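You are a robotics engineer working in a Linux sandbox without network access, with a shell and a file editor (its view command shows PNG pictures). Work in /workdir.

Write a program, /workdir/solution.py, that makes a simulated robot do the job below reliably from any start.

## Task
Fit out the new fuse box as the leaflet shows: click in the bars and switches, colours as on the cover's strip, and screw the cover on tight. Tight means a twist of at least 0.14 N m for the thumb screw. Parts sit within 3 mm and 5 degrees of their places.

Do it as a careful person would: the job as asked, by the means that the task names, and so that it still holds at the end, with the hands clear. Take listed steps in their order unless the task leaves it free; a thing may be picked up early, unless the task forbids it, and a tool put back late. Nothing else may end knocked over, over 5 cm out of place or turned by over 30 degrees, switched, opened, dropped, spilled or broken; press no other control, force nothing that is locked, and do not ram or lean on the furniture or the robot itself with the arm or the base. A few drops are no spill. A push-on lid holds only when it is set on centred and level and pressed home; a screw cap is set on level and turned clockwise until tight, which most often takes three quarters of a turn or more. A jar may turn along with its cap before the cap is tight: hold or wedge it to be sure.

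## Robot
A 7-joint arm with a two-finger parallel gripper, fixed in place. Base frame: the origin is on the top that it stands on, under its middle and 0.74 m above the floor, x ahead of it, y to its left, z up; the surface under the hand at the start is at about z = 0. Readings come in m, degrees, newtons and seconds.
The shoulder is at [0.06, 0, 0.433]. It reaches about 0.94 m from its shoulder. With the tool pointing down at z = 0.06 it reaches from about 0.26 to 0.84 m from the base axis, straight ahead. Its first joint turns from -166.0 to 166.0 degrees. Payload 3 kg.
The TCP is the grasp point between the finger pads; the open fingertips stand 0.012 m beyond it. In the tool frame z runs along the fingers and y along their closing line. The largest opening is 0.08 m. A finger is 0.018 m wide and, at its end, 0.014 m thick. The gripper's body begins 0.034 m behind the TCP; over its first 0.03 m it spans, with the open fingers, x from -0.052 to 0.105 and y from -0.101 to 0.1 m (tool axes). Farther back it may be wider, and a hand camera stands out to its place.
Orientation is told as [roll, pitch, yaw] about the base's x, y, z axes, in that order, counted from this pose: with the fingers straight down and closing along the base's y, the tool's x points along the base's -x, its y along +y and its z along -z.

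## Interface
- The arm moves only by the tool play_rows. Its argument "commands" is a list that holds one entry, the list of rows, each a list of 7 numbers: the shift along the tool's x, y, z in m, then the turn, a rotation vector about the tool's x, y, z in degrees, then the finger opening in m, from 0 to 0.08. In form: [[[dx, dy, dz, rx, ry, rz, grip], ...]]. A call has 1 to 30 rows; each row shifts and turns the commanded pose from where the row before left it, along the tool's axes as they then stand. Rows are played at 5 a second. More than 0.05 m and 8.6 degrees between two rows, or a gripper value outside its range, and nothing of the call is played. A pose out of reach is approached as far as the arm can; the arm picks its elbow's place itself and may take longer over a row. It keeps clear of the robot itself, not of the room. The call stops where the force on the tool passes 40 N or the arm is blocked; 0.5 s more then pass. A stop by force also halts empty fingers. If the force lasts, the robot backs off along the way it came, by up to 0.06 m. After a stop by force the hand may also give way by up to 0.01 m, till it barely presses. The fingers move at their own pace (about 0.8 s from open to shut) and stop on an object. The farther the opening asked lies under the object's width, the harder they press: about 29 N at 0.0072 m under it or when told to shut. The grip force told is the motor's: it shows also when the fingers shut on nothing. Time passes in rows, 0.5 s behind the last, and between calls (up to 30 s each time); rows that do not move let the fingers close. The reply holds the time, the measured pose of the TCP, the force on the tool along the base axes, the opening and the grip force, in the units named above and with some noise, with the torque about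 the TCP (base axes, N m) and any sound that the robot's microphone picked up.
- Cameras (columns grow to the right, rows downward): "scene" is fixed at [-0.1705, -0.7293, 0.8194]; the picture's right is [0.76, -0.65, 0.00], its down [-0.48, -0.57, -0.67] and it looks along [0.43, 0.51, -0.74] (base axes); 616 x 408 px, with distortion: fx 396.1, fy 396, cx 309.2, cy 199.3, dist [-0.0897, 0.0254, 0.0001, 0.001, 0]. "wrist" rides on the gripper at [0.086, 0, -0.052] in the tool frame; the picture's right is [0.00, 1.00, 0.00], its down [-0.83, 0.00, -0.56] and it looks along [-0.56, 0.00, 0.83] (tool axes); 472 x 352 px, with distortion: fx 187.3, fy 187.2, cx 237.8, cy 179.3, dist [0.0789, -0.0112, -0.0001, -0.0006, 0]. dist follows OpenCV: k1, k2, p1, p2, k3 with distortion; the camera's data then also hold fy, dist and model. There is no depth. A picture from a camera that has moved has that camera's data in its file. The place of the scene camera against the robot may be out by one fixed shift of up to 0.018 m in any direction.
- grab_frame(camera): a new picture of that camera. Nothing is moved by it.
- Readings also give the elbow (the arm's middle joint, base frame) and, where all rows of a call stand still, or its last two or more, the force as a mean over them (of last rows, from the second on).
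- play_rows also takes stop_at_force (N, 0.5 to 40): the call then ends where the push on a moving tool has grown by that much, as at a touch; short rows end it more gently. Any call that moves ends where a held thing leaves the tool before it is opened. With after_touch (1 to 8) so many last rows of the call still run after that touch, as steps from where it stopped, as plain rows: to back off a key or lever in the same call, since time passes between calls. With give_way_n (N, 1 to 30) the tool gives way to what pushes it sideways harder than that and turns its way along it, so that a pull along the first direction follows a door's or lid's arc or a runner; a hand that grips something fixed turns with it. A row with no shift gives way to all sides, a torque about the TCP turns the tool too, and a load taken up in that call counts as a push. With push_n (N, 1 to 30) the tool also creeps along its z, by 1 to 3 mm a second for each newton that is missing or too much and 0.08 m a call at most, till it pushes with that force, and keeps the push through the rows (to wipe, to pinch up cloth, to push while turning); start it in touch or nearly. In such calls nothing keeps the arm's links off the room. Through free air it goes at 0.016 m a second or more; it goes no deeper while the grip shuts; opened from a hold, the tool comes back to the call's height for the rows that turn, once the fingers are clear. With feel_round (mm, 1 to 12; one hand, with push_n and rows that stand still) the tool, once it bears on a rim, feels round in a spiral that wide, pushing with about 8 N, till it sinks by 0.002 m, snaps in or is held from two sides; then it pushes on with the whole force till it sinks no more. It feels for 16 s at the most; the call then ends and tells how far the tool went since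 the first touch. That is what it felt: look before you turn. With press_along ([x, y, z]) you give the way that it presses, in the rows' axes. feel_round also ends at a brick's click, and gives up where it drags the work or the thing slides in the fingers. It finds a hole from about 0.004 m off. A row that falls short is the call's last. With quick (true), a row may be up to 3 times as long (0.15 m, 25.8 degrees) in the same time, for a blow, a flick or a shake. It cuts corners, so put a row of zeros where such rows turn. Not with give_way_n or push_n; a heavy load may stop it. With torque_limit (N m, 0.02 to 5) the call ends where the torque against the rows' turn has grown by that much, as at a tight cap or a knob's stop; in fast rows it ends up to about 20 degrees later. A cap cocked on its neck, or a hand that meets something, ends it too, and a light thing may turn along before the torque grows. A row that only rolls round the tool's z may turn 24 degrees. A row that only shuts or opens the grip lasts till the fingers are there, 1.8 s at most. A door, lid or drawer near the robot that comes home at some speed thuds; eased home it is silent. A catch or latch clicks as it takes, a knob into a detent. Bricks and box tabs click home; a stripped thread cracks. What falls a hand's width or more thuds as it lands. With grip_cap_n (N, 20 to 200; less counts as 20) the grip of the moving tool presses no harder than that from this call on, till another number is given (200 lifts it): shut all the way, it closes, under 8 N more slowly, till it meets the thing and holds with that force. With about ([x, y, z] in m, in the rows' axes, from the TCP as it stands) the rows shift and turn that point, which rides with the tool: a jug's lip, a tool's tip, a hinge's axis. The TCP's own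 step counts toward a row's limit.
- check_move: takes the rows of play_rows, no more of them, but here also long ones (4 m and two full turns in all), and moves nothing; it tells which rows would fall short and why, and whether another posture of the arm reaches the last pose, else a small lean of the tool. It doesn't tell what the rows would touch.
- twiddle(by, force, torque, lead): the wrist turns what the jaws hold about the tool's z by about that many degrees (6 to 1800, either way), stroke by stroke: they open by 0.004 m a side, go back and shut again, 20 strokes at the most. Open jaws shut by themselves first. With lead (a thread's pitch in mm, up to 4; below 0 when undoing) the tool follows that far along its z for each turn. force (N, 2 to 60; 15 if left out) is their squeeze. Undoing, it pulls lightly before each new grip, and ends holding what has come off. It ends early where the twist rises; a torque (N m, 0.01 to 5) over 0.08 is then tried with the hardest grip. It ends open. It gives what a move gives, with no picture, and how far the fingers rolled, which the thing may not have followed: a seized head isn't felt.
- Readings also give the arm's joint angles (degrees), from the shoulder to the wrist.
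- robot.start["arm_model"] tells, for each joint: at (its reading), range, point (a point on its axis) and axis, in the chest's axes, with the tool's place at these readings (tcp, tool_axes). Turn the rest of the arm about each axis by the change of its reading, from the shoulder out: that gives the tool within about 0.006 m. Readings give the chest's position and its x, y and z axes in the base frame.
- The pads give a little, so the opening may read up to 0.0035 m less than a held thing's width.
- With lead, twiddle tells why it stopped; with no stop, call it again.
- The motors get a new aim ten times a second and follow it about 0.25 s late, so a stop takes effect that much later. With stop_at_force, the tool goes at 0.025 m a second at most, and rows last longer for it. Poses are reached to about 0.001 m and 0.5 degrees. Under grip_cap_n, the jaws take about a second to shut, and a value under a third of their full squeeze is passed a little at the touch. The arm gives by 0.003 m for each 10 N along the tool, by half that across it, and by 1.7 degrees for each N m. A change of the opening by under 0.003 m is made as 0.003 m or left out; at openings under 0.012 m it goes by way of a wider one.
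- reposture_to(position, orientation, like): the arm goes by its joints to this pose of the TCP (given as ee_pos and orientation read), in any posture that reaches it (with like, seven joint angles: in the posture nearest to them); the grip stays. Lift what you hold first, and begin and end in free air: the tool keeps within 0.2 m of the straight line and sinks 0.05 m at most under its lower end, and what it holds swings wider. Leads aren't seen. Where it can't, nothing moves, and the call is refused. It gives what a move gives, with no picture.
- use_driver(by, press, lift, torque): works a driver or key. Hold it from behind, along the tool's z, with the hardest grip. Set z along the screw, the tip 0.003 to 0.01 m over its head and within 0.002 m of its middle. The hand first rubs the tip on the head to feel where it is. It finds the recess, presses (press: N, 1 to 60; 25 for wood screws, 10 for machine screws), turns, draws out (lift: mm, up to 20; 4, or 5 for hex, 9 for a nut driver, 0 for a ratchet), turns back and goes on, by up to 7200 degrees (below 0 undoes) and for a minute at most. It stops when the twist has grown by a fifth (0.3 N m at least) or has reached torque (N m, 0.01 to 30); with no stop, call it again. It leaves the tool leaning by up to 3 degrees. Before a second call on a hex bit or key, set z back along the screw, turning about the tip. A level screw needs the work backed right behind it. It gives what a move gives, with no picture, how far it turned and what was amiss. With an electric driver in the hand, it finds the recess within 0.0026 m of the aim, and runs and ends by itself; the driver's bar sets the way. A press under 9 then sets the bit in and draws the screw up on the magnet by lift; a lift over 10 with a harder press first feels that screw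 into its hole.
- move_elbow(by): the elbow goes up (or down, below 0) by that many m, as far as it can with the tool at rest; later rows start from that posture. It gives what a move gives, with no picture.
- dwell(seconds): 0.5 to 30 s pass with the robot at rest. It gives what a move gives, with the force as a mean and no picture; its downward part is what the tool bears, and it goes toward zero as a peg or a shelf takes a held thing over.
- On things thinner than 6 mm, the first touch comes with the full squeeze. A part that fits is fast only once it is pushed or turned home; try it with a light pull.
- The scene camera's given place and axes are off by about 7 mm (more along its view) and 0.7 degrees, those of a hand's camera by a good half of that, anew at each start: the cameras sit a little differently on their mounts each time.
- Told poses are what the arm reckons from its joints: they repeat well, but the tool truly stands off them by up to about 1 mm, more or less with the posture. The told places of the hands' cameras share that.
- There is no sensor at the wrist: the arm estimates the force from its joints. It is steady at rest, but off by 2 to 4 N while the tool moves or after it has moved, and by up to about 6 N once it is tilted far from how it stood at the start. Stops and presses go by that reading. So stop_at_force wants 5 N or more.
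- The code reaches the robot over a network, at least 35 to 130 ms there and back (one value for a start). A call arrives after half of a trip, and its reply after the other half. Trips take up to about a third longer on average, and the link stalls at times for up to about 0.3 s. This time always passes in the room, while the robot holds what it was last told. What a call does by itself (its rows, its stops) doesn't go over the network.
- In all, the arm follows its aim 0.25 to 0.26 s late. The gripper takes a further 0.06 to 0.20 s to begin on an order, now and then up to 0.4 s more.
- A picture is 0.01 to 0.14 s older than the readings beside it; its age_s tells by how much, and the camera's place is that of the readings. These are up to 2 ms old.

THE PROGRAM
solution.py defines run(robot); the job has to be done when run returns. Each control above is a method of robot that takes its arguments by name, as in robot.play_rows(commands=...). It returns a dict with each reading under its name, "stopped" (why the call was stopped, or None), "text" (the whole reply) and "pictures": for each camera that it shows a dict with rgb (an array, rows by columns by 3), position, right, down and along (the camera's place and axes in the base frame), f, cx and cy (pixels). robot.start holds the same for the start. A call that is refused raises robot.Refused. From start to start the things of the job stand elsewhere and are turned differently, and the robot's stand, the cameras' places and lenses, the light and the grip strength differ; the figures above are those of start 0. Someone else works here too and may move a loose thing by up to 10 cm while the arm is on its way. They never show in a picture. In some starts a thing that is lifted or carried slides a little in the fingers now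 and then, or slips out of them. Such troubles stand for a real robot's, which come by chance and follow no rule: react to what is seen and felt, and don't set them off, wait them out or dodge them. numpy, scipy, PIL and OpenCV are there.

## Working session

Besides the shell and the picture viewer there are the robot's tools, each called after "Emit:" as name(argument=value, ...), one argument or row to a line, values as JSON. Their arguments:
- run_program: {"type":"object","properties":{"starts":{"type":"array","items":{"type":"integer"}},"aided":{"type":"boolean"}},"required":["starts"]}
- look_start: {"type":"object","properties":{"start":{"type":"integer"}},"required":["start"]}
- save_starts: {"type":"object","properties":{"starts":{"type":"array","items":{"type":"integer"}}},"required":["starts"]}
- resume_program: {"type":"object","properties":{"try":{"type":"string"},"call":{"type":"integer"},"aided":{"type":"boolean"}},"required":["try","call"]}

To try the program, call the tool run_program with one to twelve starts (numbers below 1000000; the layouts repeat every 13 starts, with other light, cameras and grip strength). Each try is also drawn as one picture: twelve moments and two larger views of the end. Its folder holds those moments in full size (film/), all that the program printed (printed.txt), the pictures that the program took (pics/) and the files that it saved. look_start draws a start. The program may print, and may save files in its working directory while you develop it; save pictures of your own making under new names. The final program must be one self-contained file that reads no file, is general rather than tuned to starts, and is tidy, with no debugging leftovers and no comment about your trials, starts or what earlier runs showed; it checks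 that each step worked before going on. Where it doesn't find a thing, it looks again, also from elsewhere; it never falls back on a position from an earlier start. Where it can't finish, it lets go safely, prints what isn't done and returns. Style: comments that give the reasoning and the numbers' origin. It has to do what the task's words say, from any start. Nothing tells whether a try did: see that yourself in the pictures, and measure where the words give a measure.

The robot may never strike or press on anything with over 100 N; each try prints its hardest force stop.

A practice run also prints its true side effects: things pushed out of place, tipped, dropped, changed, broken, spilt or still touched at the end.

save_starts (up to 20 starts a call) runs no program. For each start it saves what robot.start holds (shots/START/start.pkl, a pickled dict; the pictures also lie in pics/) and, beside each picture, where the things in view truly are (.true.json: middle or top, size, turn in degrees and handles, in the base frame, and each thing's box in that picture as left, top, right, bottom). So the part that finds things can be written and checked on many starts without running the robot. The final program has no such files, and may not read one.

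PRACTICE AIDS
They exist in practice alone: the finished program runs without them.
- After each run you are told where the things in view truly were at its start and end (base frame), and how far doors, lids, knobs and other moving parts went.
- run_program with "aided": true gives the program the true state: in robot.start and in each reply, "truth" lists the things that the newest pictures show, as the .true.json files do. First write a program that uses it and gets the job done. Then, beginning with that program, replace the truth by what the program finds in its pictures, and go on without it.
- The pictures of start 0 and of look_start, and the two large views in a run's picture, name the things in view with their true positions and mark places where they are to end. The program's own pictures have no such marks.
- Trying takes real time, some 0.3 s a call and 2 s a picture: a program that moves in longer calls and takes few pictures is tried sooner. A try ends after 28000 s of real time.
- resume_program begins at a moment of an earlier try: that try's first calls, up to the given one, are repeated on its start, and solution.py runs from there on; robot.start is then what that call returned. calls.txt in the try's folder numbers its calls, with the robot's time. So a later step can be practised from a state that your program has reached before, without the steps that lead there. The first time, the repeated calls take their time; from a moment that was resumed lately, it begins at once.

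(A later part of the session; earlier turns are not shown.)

View /workdir/v/a.png

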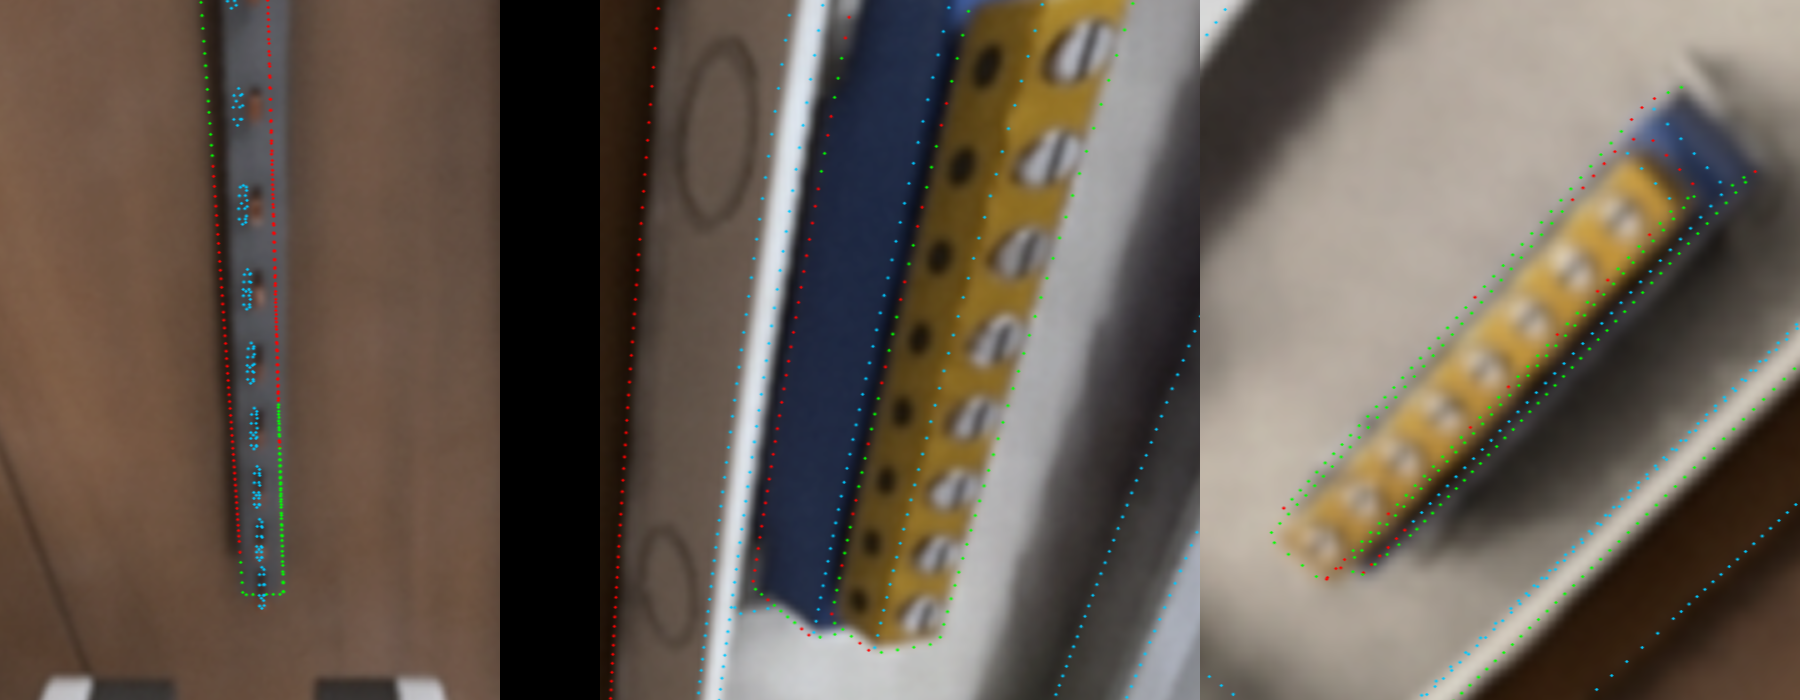

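```bash
cd /workdir && wc -l src/*.py dev/*.py && cat src/a_geom.py src/b_shapes.py
```

```text
    72 src/a_geom.py
   236 src/b_shapes.py
   329 src/c_vision.py
   122 src/d_arm.py
   162 src/e_bench.py
   185 src/f_plan.py
   257 src/g_hands.py
   220 src/h_job.py
    60 dev/base.py
    39 dev/c1.py
    28 dev/c2.py
    49 dev/c3.py
    17 dev/e1.py
    15 dev/e2.py
    23 dev/e3.py
    21 dev/e4.py
    23 dev/e5.py
    36 dev/e6.py
    24 dev/e7.py
    15 dev/e8.py
   100 dev/hook.py
    72 dev/lib.py
    16 dev/map.py
    12 dev/mk.py
    15 dev/sheet.py
    12 dev/t1.py
     8 dev/t10.py
     9 dev/t11.py
    26 dev/t12.py
    10 dev/t13.py
    11 dev/t2.py
    10 dev/t3.py
    14 dev/t4.py
    13 dev/t5.py
    15 dev/t6.py
    18 dev/t7.py
     9 dev/t8.py
    16 dev/t9.py
   108 dev/vis0.py
  2427 total
import collections
import functools
import itertools
import math

import cv2
import numpy as np
from scipy.optimize import linear_sum_assignment
from scipy.spatial.transform import Rotation


# ------------------------------------------------------------------ poses (4 x 4, mm)

def shift(x=0.0, y=0.0, z=0.0):
    pose = np.eye(4)
    pose[:3, 3] = x, y, z
    return pose


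def turn(x=0.0, y=0.0, z=0.0):
    """The turn by a rotation vector in degrees."""
    pose = np.eye(4)
    pose[:3, :3] = cv2.Rodrigues(np.radians([x, y, z]).astype(float))[0]
    return pose


def upright(x, y, yaw, z=0.0):
    return shift(x, y, z) @ turn(z=yaw)


def inverse(pose):
    back = np.eye(4)
    back[:3, :3] = pose[:3, :3].T
    back[:3, 3] = -pose[:3, 3] @ pose[:3, :3]
    return back


def carry(pose, points):
    return np.asarray(points, float) @ pose[:3, :3].T + pose[:3, 3]


def twist(pose):
    """A pose as six numbers: its shift, then its rotation vector in degrees."""
    return np.r_[pose[:3, 3], Rotation.from_matrix(pose[:3, :3]).as_rotvec(degrees=True)]


def untwist(six):
    return shift(*six[:3]) @ turn(*six[3:])


def apart(a, b):
    """Distance (mm) and angle (degrees) between two poses."""
    six = twist(inverse(a) @ b)
    return np.linalg.norm(six[:3]), np.linalg.norm(six[3:])


def blend(a, b, share):
    return a @ untwist(twist(inverse(a) @ b) * share)


def yaw_of(pose):
    return math.degrees(math.atan2(pose[1, 0], pose[0, 0]))


def wrap(angle, middle=0.0):
    return (angle - middle + 180) % 360 - 180 + middle


def unit(vectors):
    return vectors / np.maximum(np.linalg.norm(vectors, axis=-1, keepdims=True), 1e-9)


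# ------------------------------------------------------------------ shapes

# Rough colours (red, green, blue as shares of white). They only say which way
# the colour changes across an edge.
TONES = dict(white=(1, 1, 1), dark=(.22, .21, .21), steel=(.85, .86, .88), grey=(.36, .35, .36),
             wood=(.85, .68, .47), board=(.55, .4, .24), brass=(.68, .52, .2), copper=(.46, .35, .28),
             table=(.54, .42, .33), paint=(.5, .42, .58), red=(.95, .35, .33), purple=(.62, .45, .8),
             blue=(.33, .48, .78), green=(.33, .6, .33), yellow=(.98, .85, .35), orange=(.98, .65, .38),
             black=(.3, .3, .3))
EDGE_STEP = 2.0


def block(x0, x1, y0, y1, z0, z1, tone):
    x0, x1, y0, y1 = *sorted((x0, x1)), *sorted((y0, y1))
    return np.array([(x0, y0), (x1, y0), (x1, y1), (x0, y1)], float), z0, z1, tone


def rod(x, y, radius, z0, z1, tone, sides=12):
    angles = np.arange(sides) * 2 * math.pi / sides
    radius *= 2 / (1 + math.cos(math.pi / sides))
    return np.c_[x + radius * np.cos(angles), y + radius * np.sin(angles)], z0, z1, tone


def label(x0, x1, y0, y1, z, tone):
    return block(x0, x1, y0, y1, z - .1, z + .1, tone)


class Shape:
    """A union of upright convex prisms, kept as bounding planes and as points along the edges.

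    The first prism's tone is the one that the shape is known by."""

    def __init__(self, prisms):
        self.prisms, self.tone = prisms, prisms[0][3]
        planes, self.first, self.corners, tones, edges = [], [], [], [], []
        for outline, z0, z1, tone in prisms:
            self.first.append(len(planes))
            self.corners.append(np.array([(*corner, z) for corner in outline for z in (z0, z1)]))
            planes += [(0, 0, 1, z1), (0, 0, -1, -z0)]
            for a, b in zip(outline, np.roll(outline, -1, 0)):
                normal = unit(np.array([b[1] - a[1], a[0] - b[0]]))
                planes.append((*normal, 0, normal @ a))
                edges.append(((*a, z1), (*b, z1)))
                if z1 - z0 > 1:
                    edges += [((*a, z0), (*b, z0)), ((*a, z0), (*a, z1))]
            tones += [TONES[tone]] * (len(outline) + 2)
        planes = np.array(planes, np.float32)
        self.normals, self.offsets, self.tones = planes[:, :3], planes[:, 3], np.array(tones)
        self.owner = np.searchsorted(self.first, np.arange(len(planes)), 'right') - 1
        points, tangents, ranks = [], [], []
        for a, b in np.array(edges, float):
            count = max(1, round(np.linalg.norm(b - a) / EDGE_STEP))
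            points.append(a + np.outer((np.arange(count) + .5) / count, b - a))
            tangents.append(np.tile(unit(b - a), (count, 1)))
            ranks.append(np.arange(count) - count // 2)
        self.points, self.tangents, self.ranks = map(np.concatenate, (points, tangents, ranks))
        self.low, self.high = self.points.min(0), self.points.max(0)
        self.middle = (self.low + self.high) / 2
        self.radius = np.linalg.norm(self.high - self.middle)
        self.vertices = np.concatenate(self.corners)

    def joined(self, other, pose):
        """This shape with another standing upright in it."""
        return Shape(self.prisms + [(outline @ pose[:2, :2].T + pose[:2, 3], z0 + pose[2, 3], z1 + pose[2, 3], tone)
                                    for outline, z0, z1, tone in other.prisms])

    def near(self, points, margin):
        return ((points > self.low - margin) & (points < self.high + margin)).all(1)

    def distance(self, points):
        """How far each point lies outside (negative inside); a little short at corners."""
        heights = points.astype(np.float32) @ self.normals.T - self.offsets
        return np.maximum.reduceat(heights, self.first, 1).min(1)

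    def trace(self, origin, rays):
        """Where rays from one point first meet the shape: distance (inf for none) and plane."""
        slope = rays.astype(np.float32) @ self.normals.T
        slope[abs(slope) < 1e-7] = 1e-7
        at = (self.offsets - self.normals @ origin.astype(np.float32)) / slope
        entries = np.where(slope < 0, at, -np.inf)
        enter = np.maximum.reduceat(entries, self.first, 1)
        leave = np.minimum.reduceat(np.where(slope > 0, at, np.inf), self.first, 1)
        enter[(enter >= leave) | (enter <= 0)] = np.inf
        prism = enter.argmin(1)
        plane = np.where(self.owner == prism[:, None], entries, -np.inf).argmax(1)
        return enter.min(1), plane


class Thing:
    """A shape at a pose in the base frame."""

    def __init__(self, name, shape, pose):
        self.name, self.shape, self.pose = name, shape, pose
        self.colours, self.lost = [], False

    def at(self, pose):
        return Thing(self.name, self.shape, pose)

    @property
    def middle(self):
        return carry(self.pose, self.shape.middle)

    @property
    def bounds(self):
        vertices = carry(self.pose, self.shape.vertices)
        return vertices.min(0), vertices.max(0)


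def gap(a, b, enough=30.0):
    """Clearance between two things, counted up to enough.

    Convex bodies overlap only if an edge of one enters the other."""
    (low_a, high_a), (low_b, high_b) = a.bounds, b.bounds
    if max((low_a - high_b).max(), (low_b - high_a).max()) > enough:
        return enough
    least = enough
    for one, other in ((a, b), (b, a)):
        points = carry(inverse(other.pose) @ one.pose, one.shape.points)
        points = points[other.shape.near(points, enough)]
        if len(points):
            least = min(least, float(other.shape.distance(points).min()))
    return least


def overlap(a, b):
    """Whether two things would fill the same space, with the inner halves of their prisms."""
    return any(other.shape.distance(carry(inverse(other.pose) @ one.pose, np.concatenate(
        [np.r_[(corners + corners.mean(0)) / 2, [corners.mean(0)]] for corners in one.shape.corners]))).min() < -1.5
        for one, other in ((a, b), (b, a))) or gap(a, b, 1) < -3


def room(things, others, enough=30.0):
    return min((gap(thing, other, enough) for thing in things for other in others), default=enough)


def lowest(things):
    return min(thing.bounds[0][2] for thing in things)


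# The kit's sizes in mm, measured in pictures of it. Every part has its origin under its middle.
# In the box and the cover x runs along the rail and +y is the side of the earth and neutral bars.
MODULE = 18.0
FLOOR, RIM, POST_TOP, POST_X = 17.5, 45.0, 76.0, 133.0
ON_RAIL = 30.5
BAR_SEATS = {'neutral bar': (60, 60, 40, 'blue'), 'earth bar': (-60, 60, 40, 'green'),
             'busbar': (-18, -34, 81, 'orange')}


def box_shape():
    parts = [block(-147, 147, -82, 82, 13, FLOOR, 'white'), block(-167.2, 167.2, -99.7, 99.7, 0, 13, 'board'),
             block(-108.5, 108.5, -17.5, 17.5, 34.2, 35, 'steel'), block(-108.5, 108.5, -12, 12, FLOOR, 34.2, 'steel')]
    for side in (-1, 1):
        parts += [block(-150, 150, side * 82, side * 85, 13, RIM, 'white'),
                  block(side * 147, side * 150, -82, 82, 13, RIM, 'white'),
                  block(side * 108.5, side * 116, -19.7, 19.7, 29, 48.4, 'steel'),
                  rod(side * POST_X, 0, 8.5, FLOOR, 62, 'white'), rod(side * POST_X, 0, 7.5, 62, POST_TOP, 'brass'),
                  rod(side * POST_X, 0, 2.5, POST_TOP - .1, POST_TOP + .1, 'dark', 8)]
    for x, y, half, tone in BAR_SEATS.values():
        length, width = (25, 5) if half < 50 else (30, 4.5)
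        parts.append(label(x - length, x + length, y - width, y + width, FLOOR, tone))
        for end in (-1, 1):
            parts.append(block(x + end * (half + .6), x + end * (half + 3.4), y - 9.4, y + 9.4, 21, 21.8, 'white'))
    return Shape(parts)


def breaker_shape(modules, tone='paint'):
    half = modules * MODULE / 2 - .15
    parts = [block(-half, half, -26, 41, 5.7, 44, 'white'), block(-half, half, -41, -26, 11.3, 44, 'white'),
             block(-half, half, -26, -18, 0, 5.7, 'white'), block(-half, half, 18, 41, 0, 5.7, 'white'),
             block(-half, half, -22.5, 22.5, 44, 62, 'white'),
             label(1.2 - half, half - 1.2, 1.5, 20.9, 62, tone), label(2.4 - half, half - 2.4, -17.9, -2.2, 62, 'dark'),
             block(3 - half, half - 3, -17, -10.2, 62, 69.5, tone)]
    for x in (np.arange(modules) - (modules - 1) / 2) * MODULE:
        parts += [rod(x, y, 3.7, 43.9, 44.1, 'grey', 8) for y in (-32, 32)]
    return Shape(parts)


def bar_shape(tone):
    return Shape([block(-40, 40, -6, 6, 0, 18, tone), block(-37.2, 37.2, -4, 4, 18, 28.3, 'brass')])


def busbar_shape():
    pins = [block(k * MODULE - 2, k * MODULE + 2, -.6, .6, 11, 23, 'copper') for k in range(-4, 5)]
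    return Shape([block(-81, 81, -6, 6, 0, 11, 'grey')] + pins)


COVER_TOP, HANDLE_Y, STRIP_Y = 33.3, -46.0, 33.2


def cover_shape():
    under = COVER_TOP - 2
    parts = [block(-50, 50, HANDLE_Y - 5, HANDLE_Y + 5, COVER_TOP, 49, 'white'),
             label(-107.3, 107.3, STRIP_Y - 3.9, STRIP_Y + 3.9, COVER_TOP, 'paint'),
             label(-45, 45, 62.5, 73.7, COVER_TOP, 'yellow')]
    for side in (-1, 1):
        parts += [block(-150, 150, side * 23.4, side * 85, under, COVER_TOP, 'white'),
                  block(side * 109, side * 150, -23.4, 23.4, under, COVER_TOP, 'white'),
                  block(-150, 150, side * 82.5, side * 85, 0, under, 'white'),
                  block(side * 147.5, side * 150, -82.5, 82.5, 0, under, 'white'),
                  rod(side * POST_X, 0, 3.3, COVER_TOP - .1, COVER_TOP + .1, 'dark', 8)]
    return Shape(parts)


def rack_shape():
    return Shape([block(-45, 45, -22, 22, 0, 22, 'wood')])


def leaflet_shape():
    return Shape([block(-210, 210, 3, 305, -3, 0, 'white')])


def screw_shape():
    return Shape([rod(0, 0, 10.7, 19, 29, 'dark', 16), rod(0, 0, 2.5, 0, 19, 'steel', 8)])


@functools.cache
def finger_shape(opening, extra=0.0):
    """Both fingers in the tool frame: pads 18 x 14 up to 12 beyond the TCP, thicker behind them, then their slide."""
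    parts = [block(-32, 32, -101, 101, -45, -34, 'dark')]
    for side in (-1, 1):
        for z0, z1, thick in ((-8, 12 + extra, 14), (-15, -8, 20), (-34, -15, 27)):
            parts.append(block(-9 - extra, 9 + extra, side * (opening / 2 - extra), side * (opening / 2 + thick + extra),
                               z0, z1, 'dark'))
    return Shape(parts)


# The hand's body as the robot's description gives it, then its camera and the wrist.
PALM = Shape([block(-52, 35, -101, 101, -110, -34, 'white'), block(35, 105, -28, 28, -110, -34, 'dark'),
              rod(0, 0, 65, -330, -110, 'white', 8)])


# The plate that the arm stands on overhangs the table; behind it stands a mast.
STAND = Thing('stand', Shape([block(-210, 140, -130, 230, 70, 100, 'dark'), rod(0, 0, 110, 0, 70, 'steel'),
                              rod(60, 0, 75, 100, 400, 'white'), rod(-170, 180, 30, 100, 900, 'dark')]), np.eye(4))
```

```bash
cd /workdir && cat src/c_vision.py
```

```text
# ------------------------------------------------------------------ pictures

class Eye:
    """What all wrist pictures share: the camera's told mount and the correction found for it."""

    def __init__(self, mount):
        self.mount, self.fix, self.calibrated = mount, np.eye(4), False


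def camera_pose(picture):
    pose = shift(*np.array(picture['position']) * 1000)
    pose[:3, :3] = Rotation.from_matrix(np.array([picture[k] for k in ('right', 'down', 'along')]).T).as_matrix()
    return pose


class Photo:
    """A wrist picture, scaled so that white is about 1 in each colour."""

    def __init__(self, picture, eye, opening):
        self.eye, self.told = eye, camera_pose(picture)
        self.tool = self.told @ inverse(eye.mount)
        self.focal = np.array([picture['f'], picture.get('fy', picture['f'])])
        self.centre = np.array([picture['cx'], picture['cy']])
        self.lens = np.array(picture.get('dist', np.zeros(5)))[:4]
        # Drawn a little too large, the fingers also cover the blur round their outline.
        self.fingers = Thing('fingers', finger_shape(round(opening), 1.2), self.tool)
        rgb = np.asarray(picture['rgb'], np.float32)
        self.size = np.array(rgb.shape[1::-1])
        # The fingers and the kit are white, so the brightest unclipped pixels give the light's colour.
        pixels = cv2.blur(rgb, (3, 3))[::2, ::2].reshape(-1, 3)
        darkest = np.where(pixels.max(1) < 250, pixels.min(1), 0)
        self.image = rgb / np.median(pixels[darkest >= np.percentile(darkest, 96)], 0).clip(1)

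    @property
    def pose(self):
        return self.told @ self.eye.fix

    def project(self, points):
        local = carry(inverse(self.pose), points)
        x, y = (local[..., k] / np.maximum(local[..., 2], 1e-3) for k in (0, 1))
        r2 = np.minimum(x * x + y * y, 4)
        k1, k2, p1, p2 = self.lens
        radial = 1 + k1 * r2 + k2 * r2 * r2
        return self.centre + self.focal * np.stack([x * radial + 2 * p1 * x * y + p2 * (r2 + 2 * x * x),
                                                    y * radial + 2 * p2 * x * y + p1 * (r2 + 2 * y * y)], -1)

    def inside(self, pixels, border=3):
        return ((pixels > border) & (pixels < self.size - 1 - border)).all(-1)

    def free_of(self, things):
        """A mask of the pixels that neither the fingers nor these things cover."""
        mask = np.ones(self.image.shape[:2], np.float32)
        for thing in (self.fingers, *things):
            for corners in thing.shape.corners:
                points = carry(thing.pose, corners)
                ahead = carry(inverse(self.pose), points)[:, 2] > 5
                if ahead.sum() > 2:
                    pixels = self.project(points[ahead]).clip(-3000, 3000)
                    cv2.fillConvexPoly(mask, cv2.convexHull(np.round(pixels).astype(np.int32)), 0)
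        return mask

    def sample(self, pixels, image=None):
        pixels = pixels.astype(np.float32)
        return cv2.remap(self.image if image is None else image, pixels[..., 0], pixels[..., 1],
                         cv2.INTER_CUBIC, borderMode=cv2.BORDER_REPLICATE)


def render(origin, rays, things):
    """Distance, expected colour, surface normal and index of the thing (-1: the table) along each ray."""
    depth = origin[2] / np.maximum(-rays[:, 2], 1e-3) + 5
    colour, normal = np.tile(TONES['table'], (len(rays), 1)), np.tile((0., 0., 1.), (len(rays), 1))
    which = np.full(len(rays), -1)
    for index, thing in enumerate(things):
        offset = thing.middle - origin
        close = np.nonzero(offset @ offset - np.maximum(rays @ offset, 0) ** 2 < thing.shape.radius ** 2 + 1)[0]
        if len(close):
            reach, plane = thing.shape.trace(carry(inverse(thing.pose), origin), rays[close] @ thing.pose[:3, :3])
            nearer = reach < depth[close]
            hit, plane = close[nearer], plane[nearer]
            depth[hit], which[hit] = reach[nearer], index
            normal[hit] = thing.shape.normals[plane] @ thing.pose[:3, :3].T
            # The light comes from above: sides show about 70 % as bright as tops.
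            colour[hit] = thing.shape.tones[plane] * (.7 + .3 * normal[hit, 2:].clip(0))
    return depth, colour, normal, which


class Outline:
    """The edge points of a thing that a photo should show, and how the colour changes across each."""

    def __init__(self, photo, thing, others, spacing=3.0):
        self.photo, self.thing = photo, thing
        shape, origin = thing.shape, photo.pose[:3, 3]
        points, tangents = carry(thing.pose, shape.points), shape.tangents @ thing.pose[:3, :3].T
        pixels = photo.project(points)
        stretch = np.linalg.norm(photo.project(points + tangents) - pixels, axis=1)
        stride = np.maximum(1, np.round(spacing / EDGE_STEP / np.maximum(stretch, .05)))
        keep = np.nonzero(photo.inside(pixels, 5) & (shape.ranks % stride == 0) & (stretch > .1))[0]
        points, tangents = points[keep], tangents[keep]
        reach = np.linalg.norm(points - origin, axis=1)
        rays = unit(points - origin)
        # One ray to the edge itself and one most of a pixel to either side of it.
        across = unit(np.cross(rays, tangents))
        aside = across * .7 / photo.focal[0]
        depth, colour, normal, which = (part.reshape(3, len(keep), *part.shape[1:]) for part in render(
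            origin, unit(np.concatenate([rays, rays - aside, rays + aside])), [thing, photo.fingers, *others]))
        change = colour[2] - colour[1]
        plain = (abs(change).max(1) < .05) & ((normal[1] * normal[2]).sum(1) > .8) & (abs(depth[1] - depth[2]) < 4 + reach / 80)
        blocked = (depth[0] < reach - .8) | ((which != 0) & (depth < reach)).any(0) | (which == 1).any(0)
        good = ~plain & ~blocked & (which[1:] == 0).any(0)
        self.points, self.tangents = shape.points[keep[good]], shape.tangents[keep[good]]
        # Shadows change brightness more than hue, so the hue's share of a change counts for more.
        self.across, self.change = across[good], (change - .7 * change.mean(1, keepdims=True))[good]
        # Between like colours only shading marks an edge, and it may go either way.
        tones = colour / (.7 + .3 * normal[..., 2:].clip(0))
        self.strong = (np.linalg.norm([tones[2] - tones[1], change], axis=2).min(0) > .27 * tones[1:].mean((0, 2)) + .05)[good]

    def match(self, radius):
        """Look for each edge within radius pixels along its normal."""
        photo, pose = self.photo, self.thing.pose
        points = carry(pose, self.points)
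        pixels = photo.project(points)
        along = unit(photo.project(points + self.tangents @ pose[:3, :3].T) - pixels)
        self.normals = along[:, ::-1] * (1, -1)
        self.normals *= np.sign(((photo.project(points + self.across) - pixels) * self.normals).sum(1))[:, None]
        steps = np.arange(-radius - 2.5, radius + 2.51, .5)
        line = pixels[:, None] + steps[:, None] * self.normals[:, None]
        profile = sum(photo.sample(line + k * along[:, None]) for k in (-1, 0, 1)) / 3
        # The lens blurs light, not pixel values; squaring undoes the gamma that would shift each edge.
        level = profile.mean((1, 2), keepdims=True)
        light = profile ** 2 / (2 * level * (level + .3) + .01)
        # The camera blurs hue more than brightness, so hue is compared over three pixels, brightness over one.
        fine, broad = light[:, 4:-2] - light[:, 2:-4], light[:, 6:] - light[:, :-6]
        slope = fine.mean(2, keepdims=True) + .7 * (broad - broad.mean(2, keepdims=True))
        slope = np.where(self.strong[:, None], (slope * unit(self.change)[:, None]).sum(2), np.linalg.norm(slope, axis=2))
        before, peak, after, steps = slope[:, :-2], slope[:, 1:-1], slope[:, 2:], steps[4:-4]
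        merit = np.where((peak >= before) & (peak > after), peak * np.exp(-.5 * (steps / (.6 * radius)) ** 2), -1)
        best = np.arange(len(points)), merit.argmax(1)
        before, peak, after = before[best], peak[best], after[best]
        self.offsets = steps[best[1]] + .25 * (before - after) / np.minimum(before - 2 * peak + after, -1e-6)
        self.found = (merit[best] > 0) & (peak > .03)
        self.weights = self.found * np.where(self.strong, 1, .4) * np.clip(peak / .15, 0, 1)
        self.targets = pixels + self.offsets[:, None] * self.normals

    def equations(self):
        """Misses in pixels and their rates of change with the thing's and the camera's six motions."""
        photo, pose = self.photo, self.thing.pose
        points = carry(pose, self.points)
        pixels = photo.project(points)
        pull = np.stack([((photo.project(points + step) - pixels) * self.normals).sum(1) * 10
                         for step in np.eye(3) / 10], 1)
        rates = [np.c_[push, np.radians(np.cross(local, push))] for push, local in (
            (pull @ pose[:3, :3], self.points), (-pull @ photo.pose[:3, :3], carry(inverse(photo.pose), points)))]
        return ((pixels - self.targets) * self.normals).sum(1), *rates


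# How far each of a thing's six motions (mm and degrees, in the base frame) is expected to be off.
ON_TABLE = (30, 30, .5, .05, .05, 15)


def fit(things, photos, others=(), slack=ON_TABLE, radii=(5, 3, 2, 2), calibrate=False, frame=np.eye(4)):
    """Move the things (and, to calibrate, the camera on its mount) until their edges lie on those in the photos.

    slack counts along the axes of frame. Returns for each thing the share of its clear edges
    that was found within a pixel, and their number."""
    eye, count = photos[0].eye, len(things)
    homes = [thing.pose for thing in things]
    stiffness = np.r_[np.tile(1 / np.array(slack, float) ** 2, count), np.array([8., 8, 8, 1, 1, 1]) ** -2 if calibrate else [1e9] * 6]
    axes = [np.kron(np.eye(2), home[:3, :3].T @ frame[:3, :3]) for home in homes]
    start, state = eye.fix, np.zeros(6 * count + 6)
    for index, radius in enumerate(radii):
        if index in (0, len(radii) // 2):
            outlines = [(k, Outline(photo, thing, [t for t in (*things, *others) if t is not thing]))
                        for k, thing in enumerate(things) for photo in photos
                        if photo.inside(photo.project(carry(thing.pose, thing.shape.points[::20]))).any()]
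            outlines = [(k, outline) for k, outline in outlines if len(outline.points)]
        for _, outline in outlines:
            outline.match(radius)
        for _ in range(3):
            matrix, vector = np.diag(stiffness), stiffness * state
            for k, outline in outlines:
                miss, own, camera = outline.equations()
                rates = np.c_[own @ axes[k], camera]
                # Neighbouring points err alike, so each counts as good to about a pixel only.
                weights = outline.weights / (1 + (miss / max(.4, radius / 4)) ** 2)
                slots = np.r_[6 * k:6 * k + 6, 6 * count:6 * count + 6]
                matrix[np.ix_(slots, slots)] += rates.T @ (rates * weights[:, None])
                vector[slots] += rates.T @ (miss * weights)
            state -= np.linalg.solve(matrix, vector)
            for k, thing in enumerate(things):
                thing.pose = homes[k] @ untwist(axes[k] @ state[6 * k:6 * k + 6])
            if calibrate:
                eye.fix = start @ untwist(state[-6:])
    hits, totals = np.zeros(count), np.zeros(count)
    for k, outline in outlines:
        outline.match(2)
        hits[k] += (outline.strong & outline.found & (abs(outline.offsets) < 1)).sum()
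        totals[k] += outline.strong.sum()
    return hits / np.maximum(totals, 1), totals


def shade(rgb):
    """Colours as brightness and two hue numbers, weighted so that a shadow changes them little."""
    level = rgb.mean(-1).clip(0) + .15
    return np.stack([.4 * np.log(level), (rgb[..., 0] - rgb[..., 1]) / level, (rgb[..., 1] - rgb[..., 2]) / level], -1)


def affinity(rgb, tone):
    """1 for the tone, 0 for the table's colour and for others as far from it."""
    wanted = shade(np.array(TONES[tone]) * .9)
    return (1.2 - np.linalg.norm(shade(rgb) - wanted, axis=-1)
            / np.linalg.norm(shade(np.array(TONES['table']) * .9) - wanted)).clip(0, 1)


def colours_of(thing, tone, photos, others):
    """The colours that each photo shows where the thing should have this tone."""
    steps = np.arange(-thing.shape.radius, thing.shape.radius, max(1.5, thing.shape.radius / 30))
    found = []
    for photo in photos:
        origin = photo.pose[:3, 3]
        right = unit(np.cross(thing.middle - origin, photo.pose[:3, 1]))
        points = thing.middle + steps[:, None, None] * unit(np.cross(thing.middle - origin, right)) + steps[:, None] * right
        pixels = photo.project(points)
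        inside = photo.inside(pixels)
        if inside.any():
            _, colour, _, which = render(origin, unit(points[inside] - origin), [thing, photo.fingers, *others])
            chosen = (which == 0) & (abs(unit(colour) - unit(np.array(TONES[tone]))).max(1) < 1e-4)
            if chosen.sum() > 8:
                found.append(photo.sample(pixels)[inside][chosen])
    return found


def hue_cost(samples, tone):
    """How badly the colours seen fit a tone. Glare adds white, so the most colourful view counts."""
    def hue(rgb):
        return np.stack([rgb[..., 0] - rgb[..., 1], rgb[..., 1] - rgb[..., 2]], -1) / (rgb.mean(-1, keepdims=True) + .2)
    seen = max((hue(colours).mean(0) for colours in samples), key=np.linalg.norm, default=np.zeros(2))
    strength = min(np.linalg.norm(seen) / .25, 1)
    if tone == 'black':
        return strength
    return (1 - strength) * .7 + min(strength * np.linalg.norm(unit(seen) - unit(hue(np.array(TONES[tone])))), 1.2)


def square_grid(centre, count, cell, z):
    steps = np.arange(-count, count + 1) * cell
    x, y = np.meshgrid(centre[0] + steps, centre[1] + steps)
    return np.stack([x, y, np.full_like(x, z)], -1)


def traits(rgb, tone):
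    """Three numbers for each pixel: how like the tone it is, and the direction of any edge through it.

    Directions are doubled, so an edge reads the same whichever side the shadow darkens."""
    rgb = np.float32(rgb)
    across, down = (cv2.Sobel(shade(cv2.GaussianBlur(rgb, (0, 0), .6)) * np.float32((1.6, 1, 1)), -1, *order, scale=1 / 8) for order in ((1, 0), (0, 1)))
    xx, yy, xy = ((a * b).sum(-1) for a, b in ((across, across), (down, down), (across, down)))
    strength = xx + yy + .05 ** 2
    return cv2.GaussianBlur(np.float32(np.stack([.6 * affinity(rgb, tone), (xx - yy) / strength, 2 * xy / strength], -1)), (0, 0), 1)


class Finder:
    """Looks for a model at every turn about z: photos are laid flat at its height and correlated with it as drawn."""

    def __init__(self, model, photos, others):
        self.model, self.tone = model, model.shape.tone
        # Standing upright, the kit's parts look nearly the same after half a turn.
        self.yaws = range(0, 180 if model.pose[2, 2] > .99 else 360, 10)
        points = carry(model.pose, model.shape.points)
        self.level = min(.75 * points[:, 2].max(), 52) if points[:, 2].max() < 150 else 0
        self.extent = np.linalg.norm(points[points[:, 2] < 100, :2], axis=1).max() + 20
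        self.cell = float(np.clip(self.extent / 22, 3, 9))
        self.layers = [(photo, photo.free_of(others), cv2.GaussianBlur(photo.image, (0, 0), self.cell / 6))
                       for photo in photos]

    def peaks(self, centre, reach):
        """Scores and poses of the best matches within reach of centre."""
        half, span = math.ceil(self.extent / self.cell) + 2, math.ceil(reach / self.cell)
        grid, patch = (square_grid(centre, count, self.cell, self.level) for count in (half + span, half))
        views = []
        for photo, mask, image in self.layers:
            pixels = photo.project(grid)
            free = cv2.erode(np.float32(photo.sample(pixels, mask) * photo.inside(pixels) > .5), np.ones((3, 3)))
            origin = photo.pose[:3, 3]
            steepness = -unit(grid[half + span, half + span] - origin)[2]
            if free.mean() * steepness > .08:
                views.append((free.mean() * steepness ** 2, origin, free, free[..., None] * traits(photo.sample(pixels, image), self.tone)))
        views = sorted(views, key=lambda view: -view[0])[:3]
        # A tile without the tone, or without edges, holds nothing.
        if not any(((seen[..., 0] > .2) & (np.hypot(seen[..., 1], seen[..., 2]) > .3))[half // 2:-half // 2, half // 2:-half // 2].sum() > 15
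                   for *_, seen in views):
            return []

        def slide(image, kernel):
            return cv2.matchTemplate(image, kernel, cv2.TM_CCORR)

        best, best_yaw = np.zeros((2, 2 * span + 1, 2 * span + 1))
        for yaw in self.yaws:
            thing = self.model.at(upright(*centre[:2], yaw) @ self.model.pose)
            joint = seen_spread = drawn_spread = whole = 0
            for _, origin, free, seen in views:
                _, colour, _, which = render(origin, unit(patch - origin).reshape(-1, 3), [thing])
                drawn = traits(colour.reshape(patch.shape) * .9, self.tone)
                # Only a band along the model's edges counts; its plain faces may bear print.
                rim = np.minimum(*(cv2.dilate(np.float32(part), np.ones((5, 5))) for part in (
                    (which == 0).reshape(patch.shape[:2]), np.hypot(drawn[..., 1], drawn[..., 2]) > .1)))
                drawn[..., 0] -= (drawn[..., 0] * rim).sum() / max(rim.sum(), 1)
                drawn *= rim[..., None]
                count, power = slide(free, rim) + 1e-3, (drawn * drawn).sum(-1)
                total = slide(seen[..., 0].copy(), rim)
                joint += slide(seen, drawn) - total * slide(free, drawn[..., 0].copy()) / count
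                seen_spread += slide((seen * seen).sum(-1), rim) - total * total / count + .02 * count
                drawn_spread += slide(free, power)
                whole = max(whole, power.sum())
            # The added share of one whole view keeps a glimpse of a corner from scoring high.
            score = joint / np.sqrt(seen_spread.clip(1e-3) * (drawn_spread.clip(0) + .3 * whole + 1e-3))
            best_yaw[score > best] = yaw
            best = np.maximum(best, score)
        rows, columns = np.nonzero((best == cv2.dilate(best, np.ones((5, 5)))) & (best > .25))
        return [(best[r, c], upright(*grid[r + half, c + half, :2], best_yaw[r, c]) @ self.model.pose)
                for r, c in zip(rows, columns)]

    def search(self, centre, reach):
        """The same over a wide area, tile by tile, since the view of a thing changes with its place."""
        tile = min(reach, 1.4 * self.extent)
        steps = np.arange(-round(reach / tile / 2 - .01), round(reach / tile / 2 - .01) + 1) * 2 * tile
        found = [peak for x in steps for y in steps if math.hypot(x, y) < reach + tile
                 for peak in self.peaks((centre[0] + x, centre[1] + y), tile)]
        return sorted(found, key=lambda peak: -peak[0])
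```

```bash
cd /workdir && cat src/d_arm.py src/e_bench.py
```

```text
# ------------------------------------------------------------------ the arm

FINGERS_DOWN = turn(y=180)
SHOULDER = np.array([60.0, 0.0, 433.0])


class Trouble(Exception):
    """A step did not work as planned."""


def tool_pose(x, y, z, yaw, lean=0.0):
    """Fingers down, turned by yaw; a lean above 0 swings the camera's side of the hand up."""
    return upright(x, y, yaw, z) @ turn(y=lean) @ FINGERS_DOWN


def to_polar(pose):
    """A tool pose as seen from the first joint: azimuth, radius, height, tilt (2 numbers), spin.

    The spin is about the last joint's angle, negated, which runs from -119 to 209 degrees."""
    x, y, z = pose[:3, 3] - SHOULDER * (1, 1, 0)
    azimuth = math.degrees(math.atan2(y, x))
    local = turn(z=-azimuth) @ pose @ FINGERS_DOWN
    axis = np.cross((0, 0, 1), local[:3, 2])
    tilt = unit(axis) * math.degrees(math.atan2(np.linalg.norm(axis), local[2, 2]))
    return np.array([azimuth, math.hypot(x, y), z, tilt[0], tilt[1], wrap(yaw_of(turn(*-tilt) @ local), 45)])


def from_polar(polar):
    azimuth, radius, z, tilt_x, tilt_y, spin = polar
    return (shift(*SHOULDER[:2]) @ turn(z=azimuth) @ shift(radius, 0, z) @ turn(tilt_x, tilt_y)
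            @ turn(z=spin) @ FINGERS_DOWN)


def ease(pose):
    """How far inside the arm's reach a tool pose lies (about mm; below 0: outside).

    In the arm's model the wrist's centre lies 207 behind the TCP and 88 to the shoulder's side,
    and the elbow's range keeps it between 170 and 712 from the shoulder."""
    wrist = carry(pose, (0, 0, -206.8)) - SHOULDER
    along = wrist @ pose[:3, 2]
    span = math.hypot(along, math.sqrt(max(wrist @ wrist - along ** 2, 0)) - 88.3)
    spin = to_polar(pose)[5]
    return min(span - 172, 2 * (710 - span), 2 * (spin + 105), 2 * (195 - spin))


def straight(start, goal, step=45.0):
    distance, angle = apart(start, goal)
    count = max(1, math.ceil(distance / step), math.ceil(angle / 8))
    return [blend(start, goal, k / count) for k in range(1, count + 1)]


def arc(start, goal):
    """Poses from start to goal round the first joint, within the limits of a row (50 mm, 8.6 degrees)."""
    a, b = to_polar(start), to_polar(goal)
    for count in itertools.count(max(1, math.ceil(apart(start, goal)[1] / 8.3))):
        poses = [from_polar(a + (b - a) * k / count) for k in range(1, count)] + [goal]
        if (np.max([apart(p, q) for p, q in zip([start] + poses, poses)], 0) < (47, 8.3)).all():
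            return poses


class Arm:
    """The robot's controls in terms of absolute tool poses in mm."""

    def __init__(self, robot):
        self.robot = robot
        self.read(robot.start)
        self.aim, self.grip = self.pose, self.width

    def read(self, reply):
        self.reply = reply
        self.pose = shift(*np.array(reply['ee_pos']) * 1000)
        self.pose[:3, :3] = Rotation.from_euler('xyz', reply['orientation'], degrees=True).as_matrix()
        self.pose = self.pose @ FINGERS_DOWN
        self.width = reply['width'] * 1000
        self.heard = str(reply.get('heard') or '')

    def rows(self, poses, start):
        steps = [twist(inverse(a) @ b) for a, b in zip([start] + poses, poses)]
        return [[*(float(v) for v in np.round(step[:3] / 1000, 6)),
                 *(float(v) for v in np.where(abs(step[3:]) > 1e-4, step[3:], 0)), self.grip / 1000] for step in steps]

    def play(self, poses, **options):
        """Go through the poses; tells whether the last one was reached."""
        heard = ''
        for first in range(0, len(poses), 30):
            part = poses[first:first + 30]
            self.read(self.robot.play_rows(commands=[self.rows(part, self.aim)], **options))
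            self.heard = heard = heard + self.heard
            distance, angle = apart(part[-1], self.pose)
            if self.reply['stopped'] or distance > 4 or angle > 3:
                self.aim = self.pose
                return False
            # Rows count from the commanded pose, on which the arm lands with some scatter,
            # so a reading corrects the reckoned aim only in part.
            self.aim = blend(part[-1], self.pose, .25)
        return True

    def can(self, poses):
        picked = poses[::-math.ceil(len(poses) / 30)][::-1]
        return 'fall short' not in self.robot.check_move(commands=[self.rows(picked, self.aim)])['text']

    def go(self, goal, step=45.0, **options):
        return self.play(straight(self.aim, goal, step), **options)

    def settle(self, goal):
        """The arm lands some 0.3 mm off, differently each time; go again until it is nearer than that."""
        for _ in range(4):
            if np.linalg.norm((self.pose - goal)[:2, 3]) < .3:
                break
            self.go(goal)

    def press(self, force, rows=8, **options):
        """Creep straight down until the tool pushes with this force."""
        down = [float(v) for v in -self.aim[2, :3].round(4)]
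        self.play([self.aim] * rows, push_n=force, press_along=down, **options)
        self.aim = self.pose

    def open(self, opening):
        self.grip = float(opening)
        self.play([self.aim])


# ------------------------------------------------------------------ what lies on the bench

NARROW, WIDE, SCREW, RACK = 'breaker', 'wide switch', 'thumb screw', 'screw rack'
# The leaflet's list of parts: colour and width in modules of each switch.
SWITCHES = [('red', 2), ('purple', 2), ('green', 1), ('yellow', 1), ('orange', 1), *[('black', 1)] * 2, *[('blue', 1)] * 3]
# One model for each kind of thing, as it stands at the start, and how many the kit has.
MODELS = {model.name: model for model in (
    Thing('box', box_shape(), np.eye(4)), Thing('cover', cover_shape(), np.eye(4)),
    Thing('leaflet', leaflet_shape(), turn(x=60)), Thing(RACK, rack_shape(), np.eye(4)),
    Thing('neutral bar', bar_shape('blue'), np.eye(4)), Thing('earth bar', bar_shape('green'), np.eye(4)),
    Thing('busbar', busbar_shape(), np.eye(4)), Thing(WIDE, breaker_shape(2), np.eye(4)),
    Thing(NARROW, breaker_shape(1), np.eye(4)), Thing(SCREW, screw_shape(), np.eye(4)))}
KIT = {**dict.fromkeys(MODELS, 1), WIDE: 2, NARROW: 8, SCREW: 0}
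RACK_HOLES = [shift(x, 0, 8) for x in (-25, 25)]


def evidence(thing, share, count):
    """Above 1 for a real thing. Clutter matches up to half of a model's edges; the dull busbar itself little more."""
    return (share - (.35 if thing.name == 'busbar' else .48)) * math.sqrt(min(count, 100))


def in_view(thing, photos):
    """The share of a thing (of the leaflet: of its lower half) that lies within at least one of the photos."""
    points = carry(thing.pose, thing.shape.points[::7])
    return np.any([photo.inside(photo.project(points[points[:, 2] < 140]), 12) for photo in photos], 0).mean()


def candidates(model, photos, others, centre, reach, most=6):
    """Things like the model that the photos show round centre, each with the evidence for it."""
    found, eye = [], photos[0].eye
    finder, fix = Finder(model, photos, others), eye.fix
    coarse = round(finder.cell * 1.3)
    # One long edge, such as the table's, fits any model whose other edges are out of view.
    poses = [pose for _, pose in finder.search(centre, reach) if in_view(model.at(pose), photos) > .65]
    for pose in poses[:most]:
        if finder.cell > 5:
            pose = max(finder.peaks(pose[:2, 3], 40), key=lambda peak: peak[0], default=(0, pose))[1]
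        for flip in (0, 180) if len(finder.yaws) < 36 else (0,):
            thing = model.at(pose @ turn(z=flip))
            (share,), (count,) = fit([thing], photos, others, radii=(coarse, .7 * coarse, 4, 3, 2, 2), calibrate=not eye.calibrated)
            if evidence(thing, share, count) > 1 and not any(overlap(thing, other) for other in others) and in_view(thing, photos) > .6:
                colours = colours_of(thing, model.shape.tone, photos, others)
                if colours and np.median(affinity(np.concatenate(colours), model.shape.tone)) > .3:
                    found.append((evidence(thing, share, count), thing))
            eye.fix = fix
    return sorted(found, key=lambda pair: -pair[0])


class Bench:
    """The loose things that have been found, kept up to date from wrist photos.

    A part that has been fitted becomes part of the box's shape."""

    def __init__(self):
        self.things, self.wanted = [], dict(KIT)

    def named(self, *names):
        return [thing for thing in self.things if thing.name in names]

    @property
    def box(self):
        return self.named('box')[0]

    @property
    def tall(self):
        return [STAND] + self.named('leaflet')

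    def but(self, *things):
        return [STAND] + [thing for thing in self.things if thing not in things and not thing.lost]

    def missing(self, names=KIT):
        return [name for name in names if len(self.named(name)) < self.wanted[name]]

    def discover(self, names, photos, centre=(400, 0), reach=700):
        """Add what the photos show of the kinds still missing, the surest first."""
        found = [pair for name in self.missing(names) for pair in candidates(
            MODELS[name], photos, self.but(), centre, reach, 4 + 5 * (self.wanted[name] - len(self.named(name))))]
        for _, thing in sorted(found, key=lambda pair: -pair[0]):
            if self.missing([thing.name]) and not any(overlap(thing, other) for other in self.but()):
                self.things.append(thing)
                self.note_colour(thing, photos)
                if thing.name == RACK:
                    self.things += [MODELS[SCREW].at(thing.pose @ hole) for hole in RACK_HOLES]

    def note_colour(self, thing, photos):
        if thing.name in (NARROW, WIDE):
            thing.colours += colours_of(thing, 'paint', photos, self.but(thing))

    def refresh(self, thing, photos):
        """Fit a thing anew. True if it is seen, False if it is gone, None if the photos can't tell."""
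        others, tries = self.but(thing), []
        for flip in (0, 180) if thing.name in (NARROW, WIDE) and thing.pose[2, 2] > .9 else (0,):
            moved = thing.at(thing.pose @ turn(z=flip))
            (share,), (count,) = fit([moved], photos, others, (5, 5, .3, .05, .05, 4), (8, 5, 3, 2, 2))
            tries.append((share, count, moved.pose))
        share, count, pose = max(tries, key=lambda one: one[0])
        if evidence(thing, share, count) > 1:
            thing.pose = pose
            self.note_colour(thing, photos)
            return True
        return False if count > 30 and share < .35 else None

    def join(self, thing, pose, shape=None):
        self.things.remove(thing)
        self.wanted[thing.name] -= 1
        self.box.shape = self.box.shape.joined(shape or thing.shape, pose)


class Table:
    """Where a thing may be set down: among the things that stand on the table, and on like wood near them."""
    CELL = 10

    def __init__(self, things, photos):
        self.grid = square_grid((350, 0), 80, self.CELL, 0)
        feet = np.concatenate([carry(thing.pose, thing.shape.vertices) for thing in things])
        among = cv2.fillConvexPoly(np.zeros(self.grid.shape[:2], np.uint8), cv2.convexHull(self.cells(feet[feet[:, 2] < 20])), 1)
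        views, votes = np.zeros((2, *among.shape))
        hues = [shade(photo.sample(photo.project(self.grid), cv2.blur(photo.image, (3, 3))))[..., 1:] for photo in photos]
        seen = [photo.inside(photo.project(self.grid)) & (photo.sample(photo.project(self.grid), photo.free_of([STAND, *things])) > .9)
                for photo in photos]
        wood = np.median(np.concatenate([hue[mask & (among > 0)] for hue, mask in zip(hues, seen)]), 0)
        for hue, mask in zip(hues, seen):
            views += mask
            votes += mask & (np.linalg.norm(hue - wood, axis=-1) < .5 * np.linalg.norm(wood))
        bare = cv2.medianBlur(np.uint8((votes > .6 * views) | among), 5) & cv2.dilate(among, np.ones((41, 41)))
        for thing in things:
            if thing.name == 'leaflet':
                # It stands at the back, where a wall may be near.
                bare[(self.grid - thing.pose[:3, 3]) @ unit(thing.pose[:3, 1] * (1, 1, 0)) > 60] = 0
        self.mask = cv2.erode(bare, np.ones((3, 3)))

    def cells(self, points):
        return np.round((points[:, :2] - self.grid[0, 0, :2]) / self.CELL).astype(np.int32).clip(0, len(self.grid) - 1)

    def bears(self, thing):
        """Whether the middle two thirds of the thing lie over the table."""
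        columns, rows = self.cells(thing.middle + (carry(thing.pose, thing.shape.vertices) - thing.middle) * .7).T
        return self.mask[rows, columns].all()


def read_strip(cover, photos, others):
    """The switches' colours and places along the rail, as the cover's strip shows them."""
    colours = [colour for colour, modules in SWITCHES for _ in range(modules)]
    places = (np.arange(len(colours)) - (len(colours) - 1) / 2) * MODULE
    costs = []
    for x in places:
        patch = Thing('patch', Shape([label(x - 6.5, x + 6.5, STRIP_Y - 2.5, STRIP_Y + 2.5, COVER_TOP, 'paint')]), cover.pose)
        samples = colours_of(patch, 'paint', photos, others)
        if not samples:
            return None
        costs.append([hue_cost(samples, colour) for colour in colours])
    order = [colours[k] for k in linear_sum_assignment(costs)[1]]
    slots = []
    while order:
        colour, modules = order[0], dict(SWITCHES)[order[0]]
        if order[:modules] != [colour] * modules:
            return None
        slots.append((colour, modules, places[:modules].mean()))
        order, places = order[modules:], places[modules:]
    return slots
```

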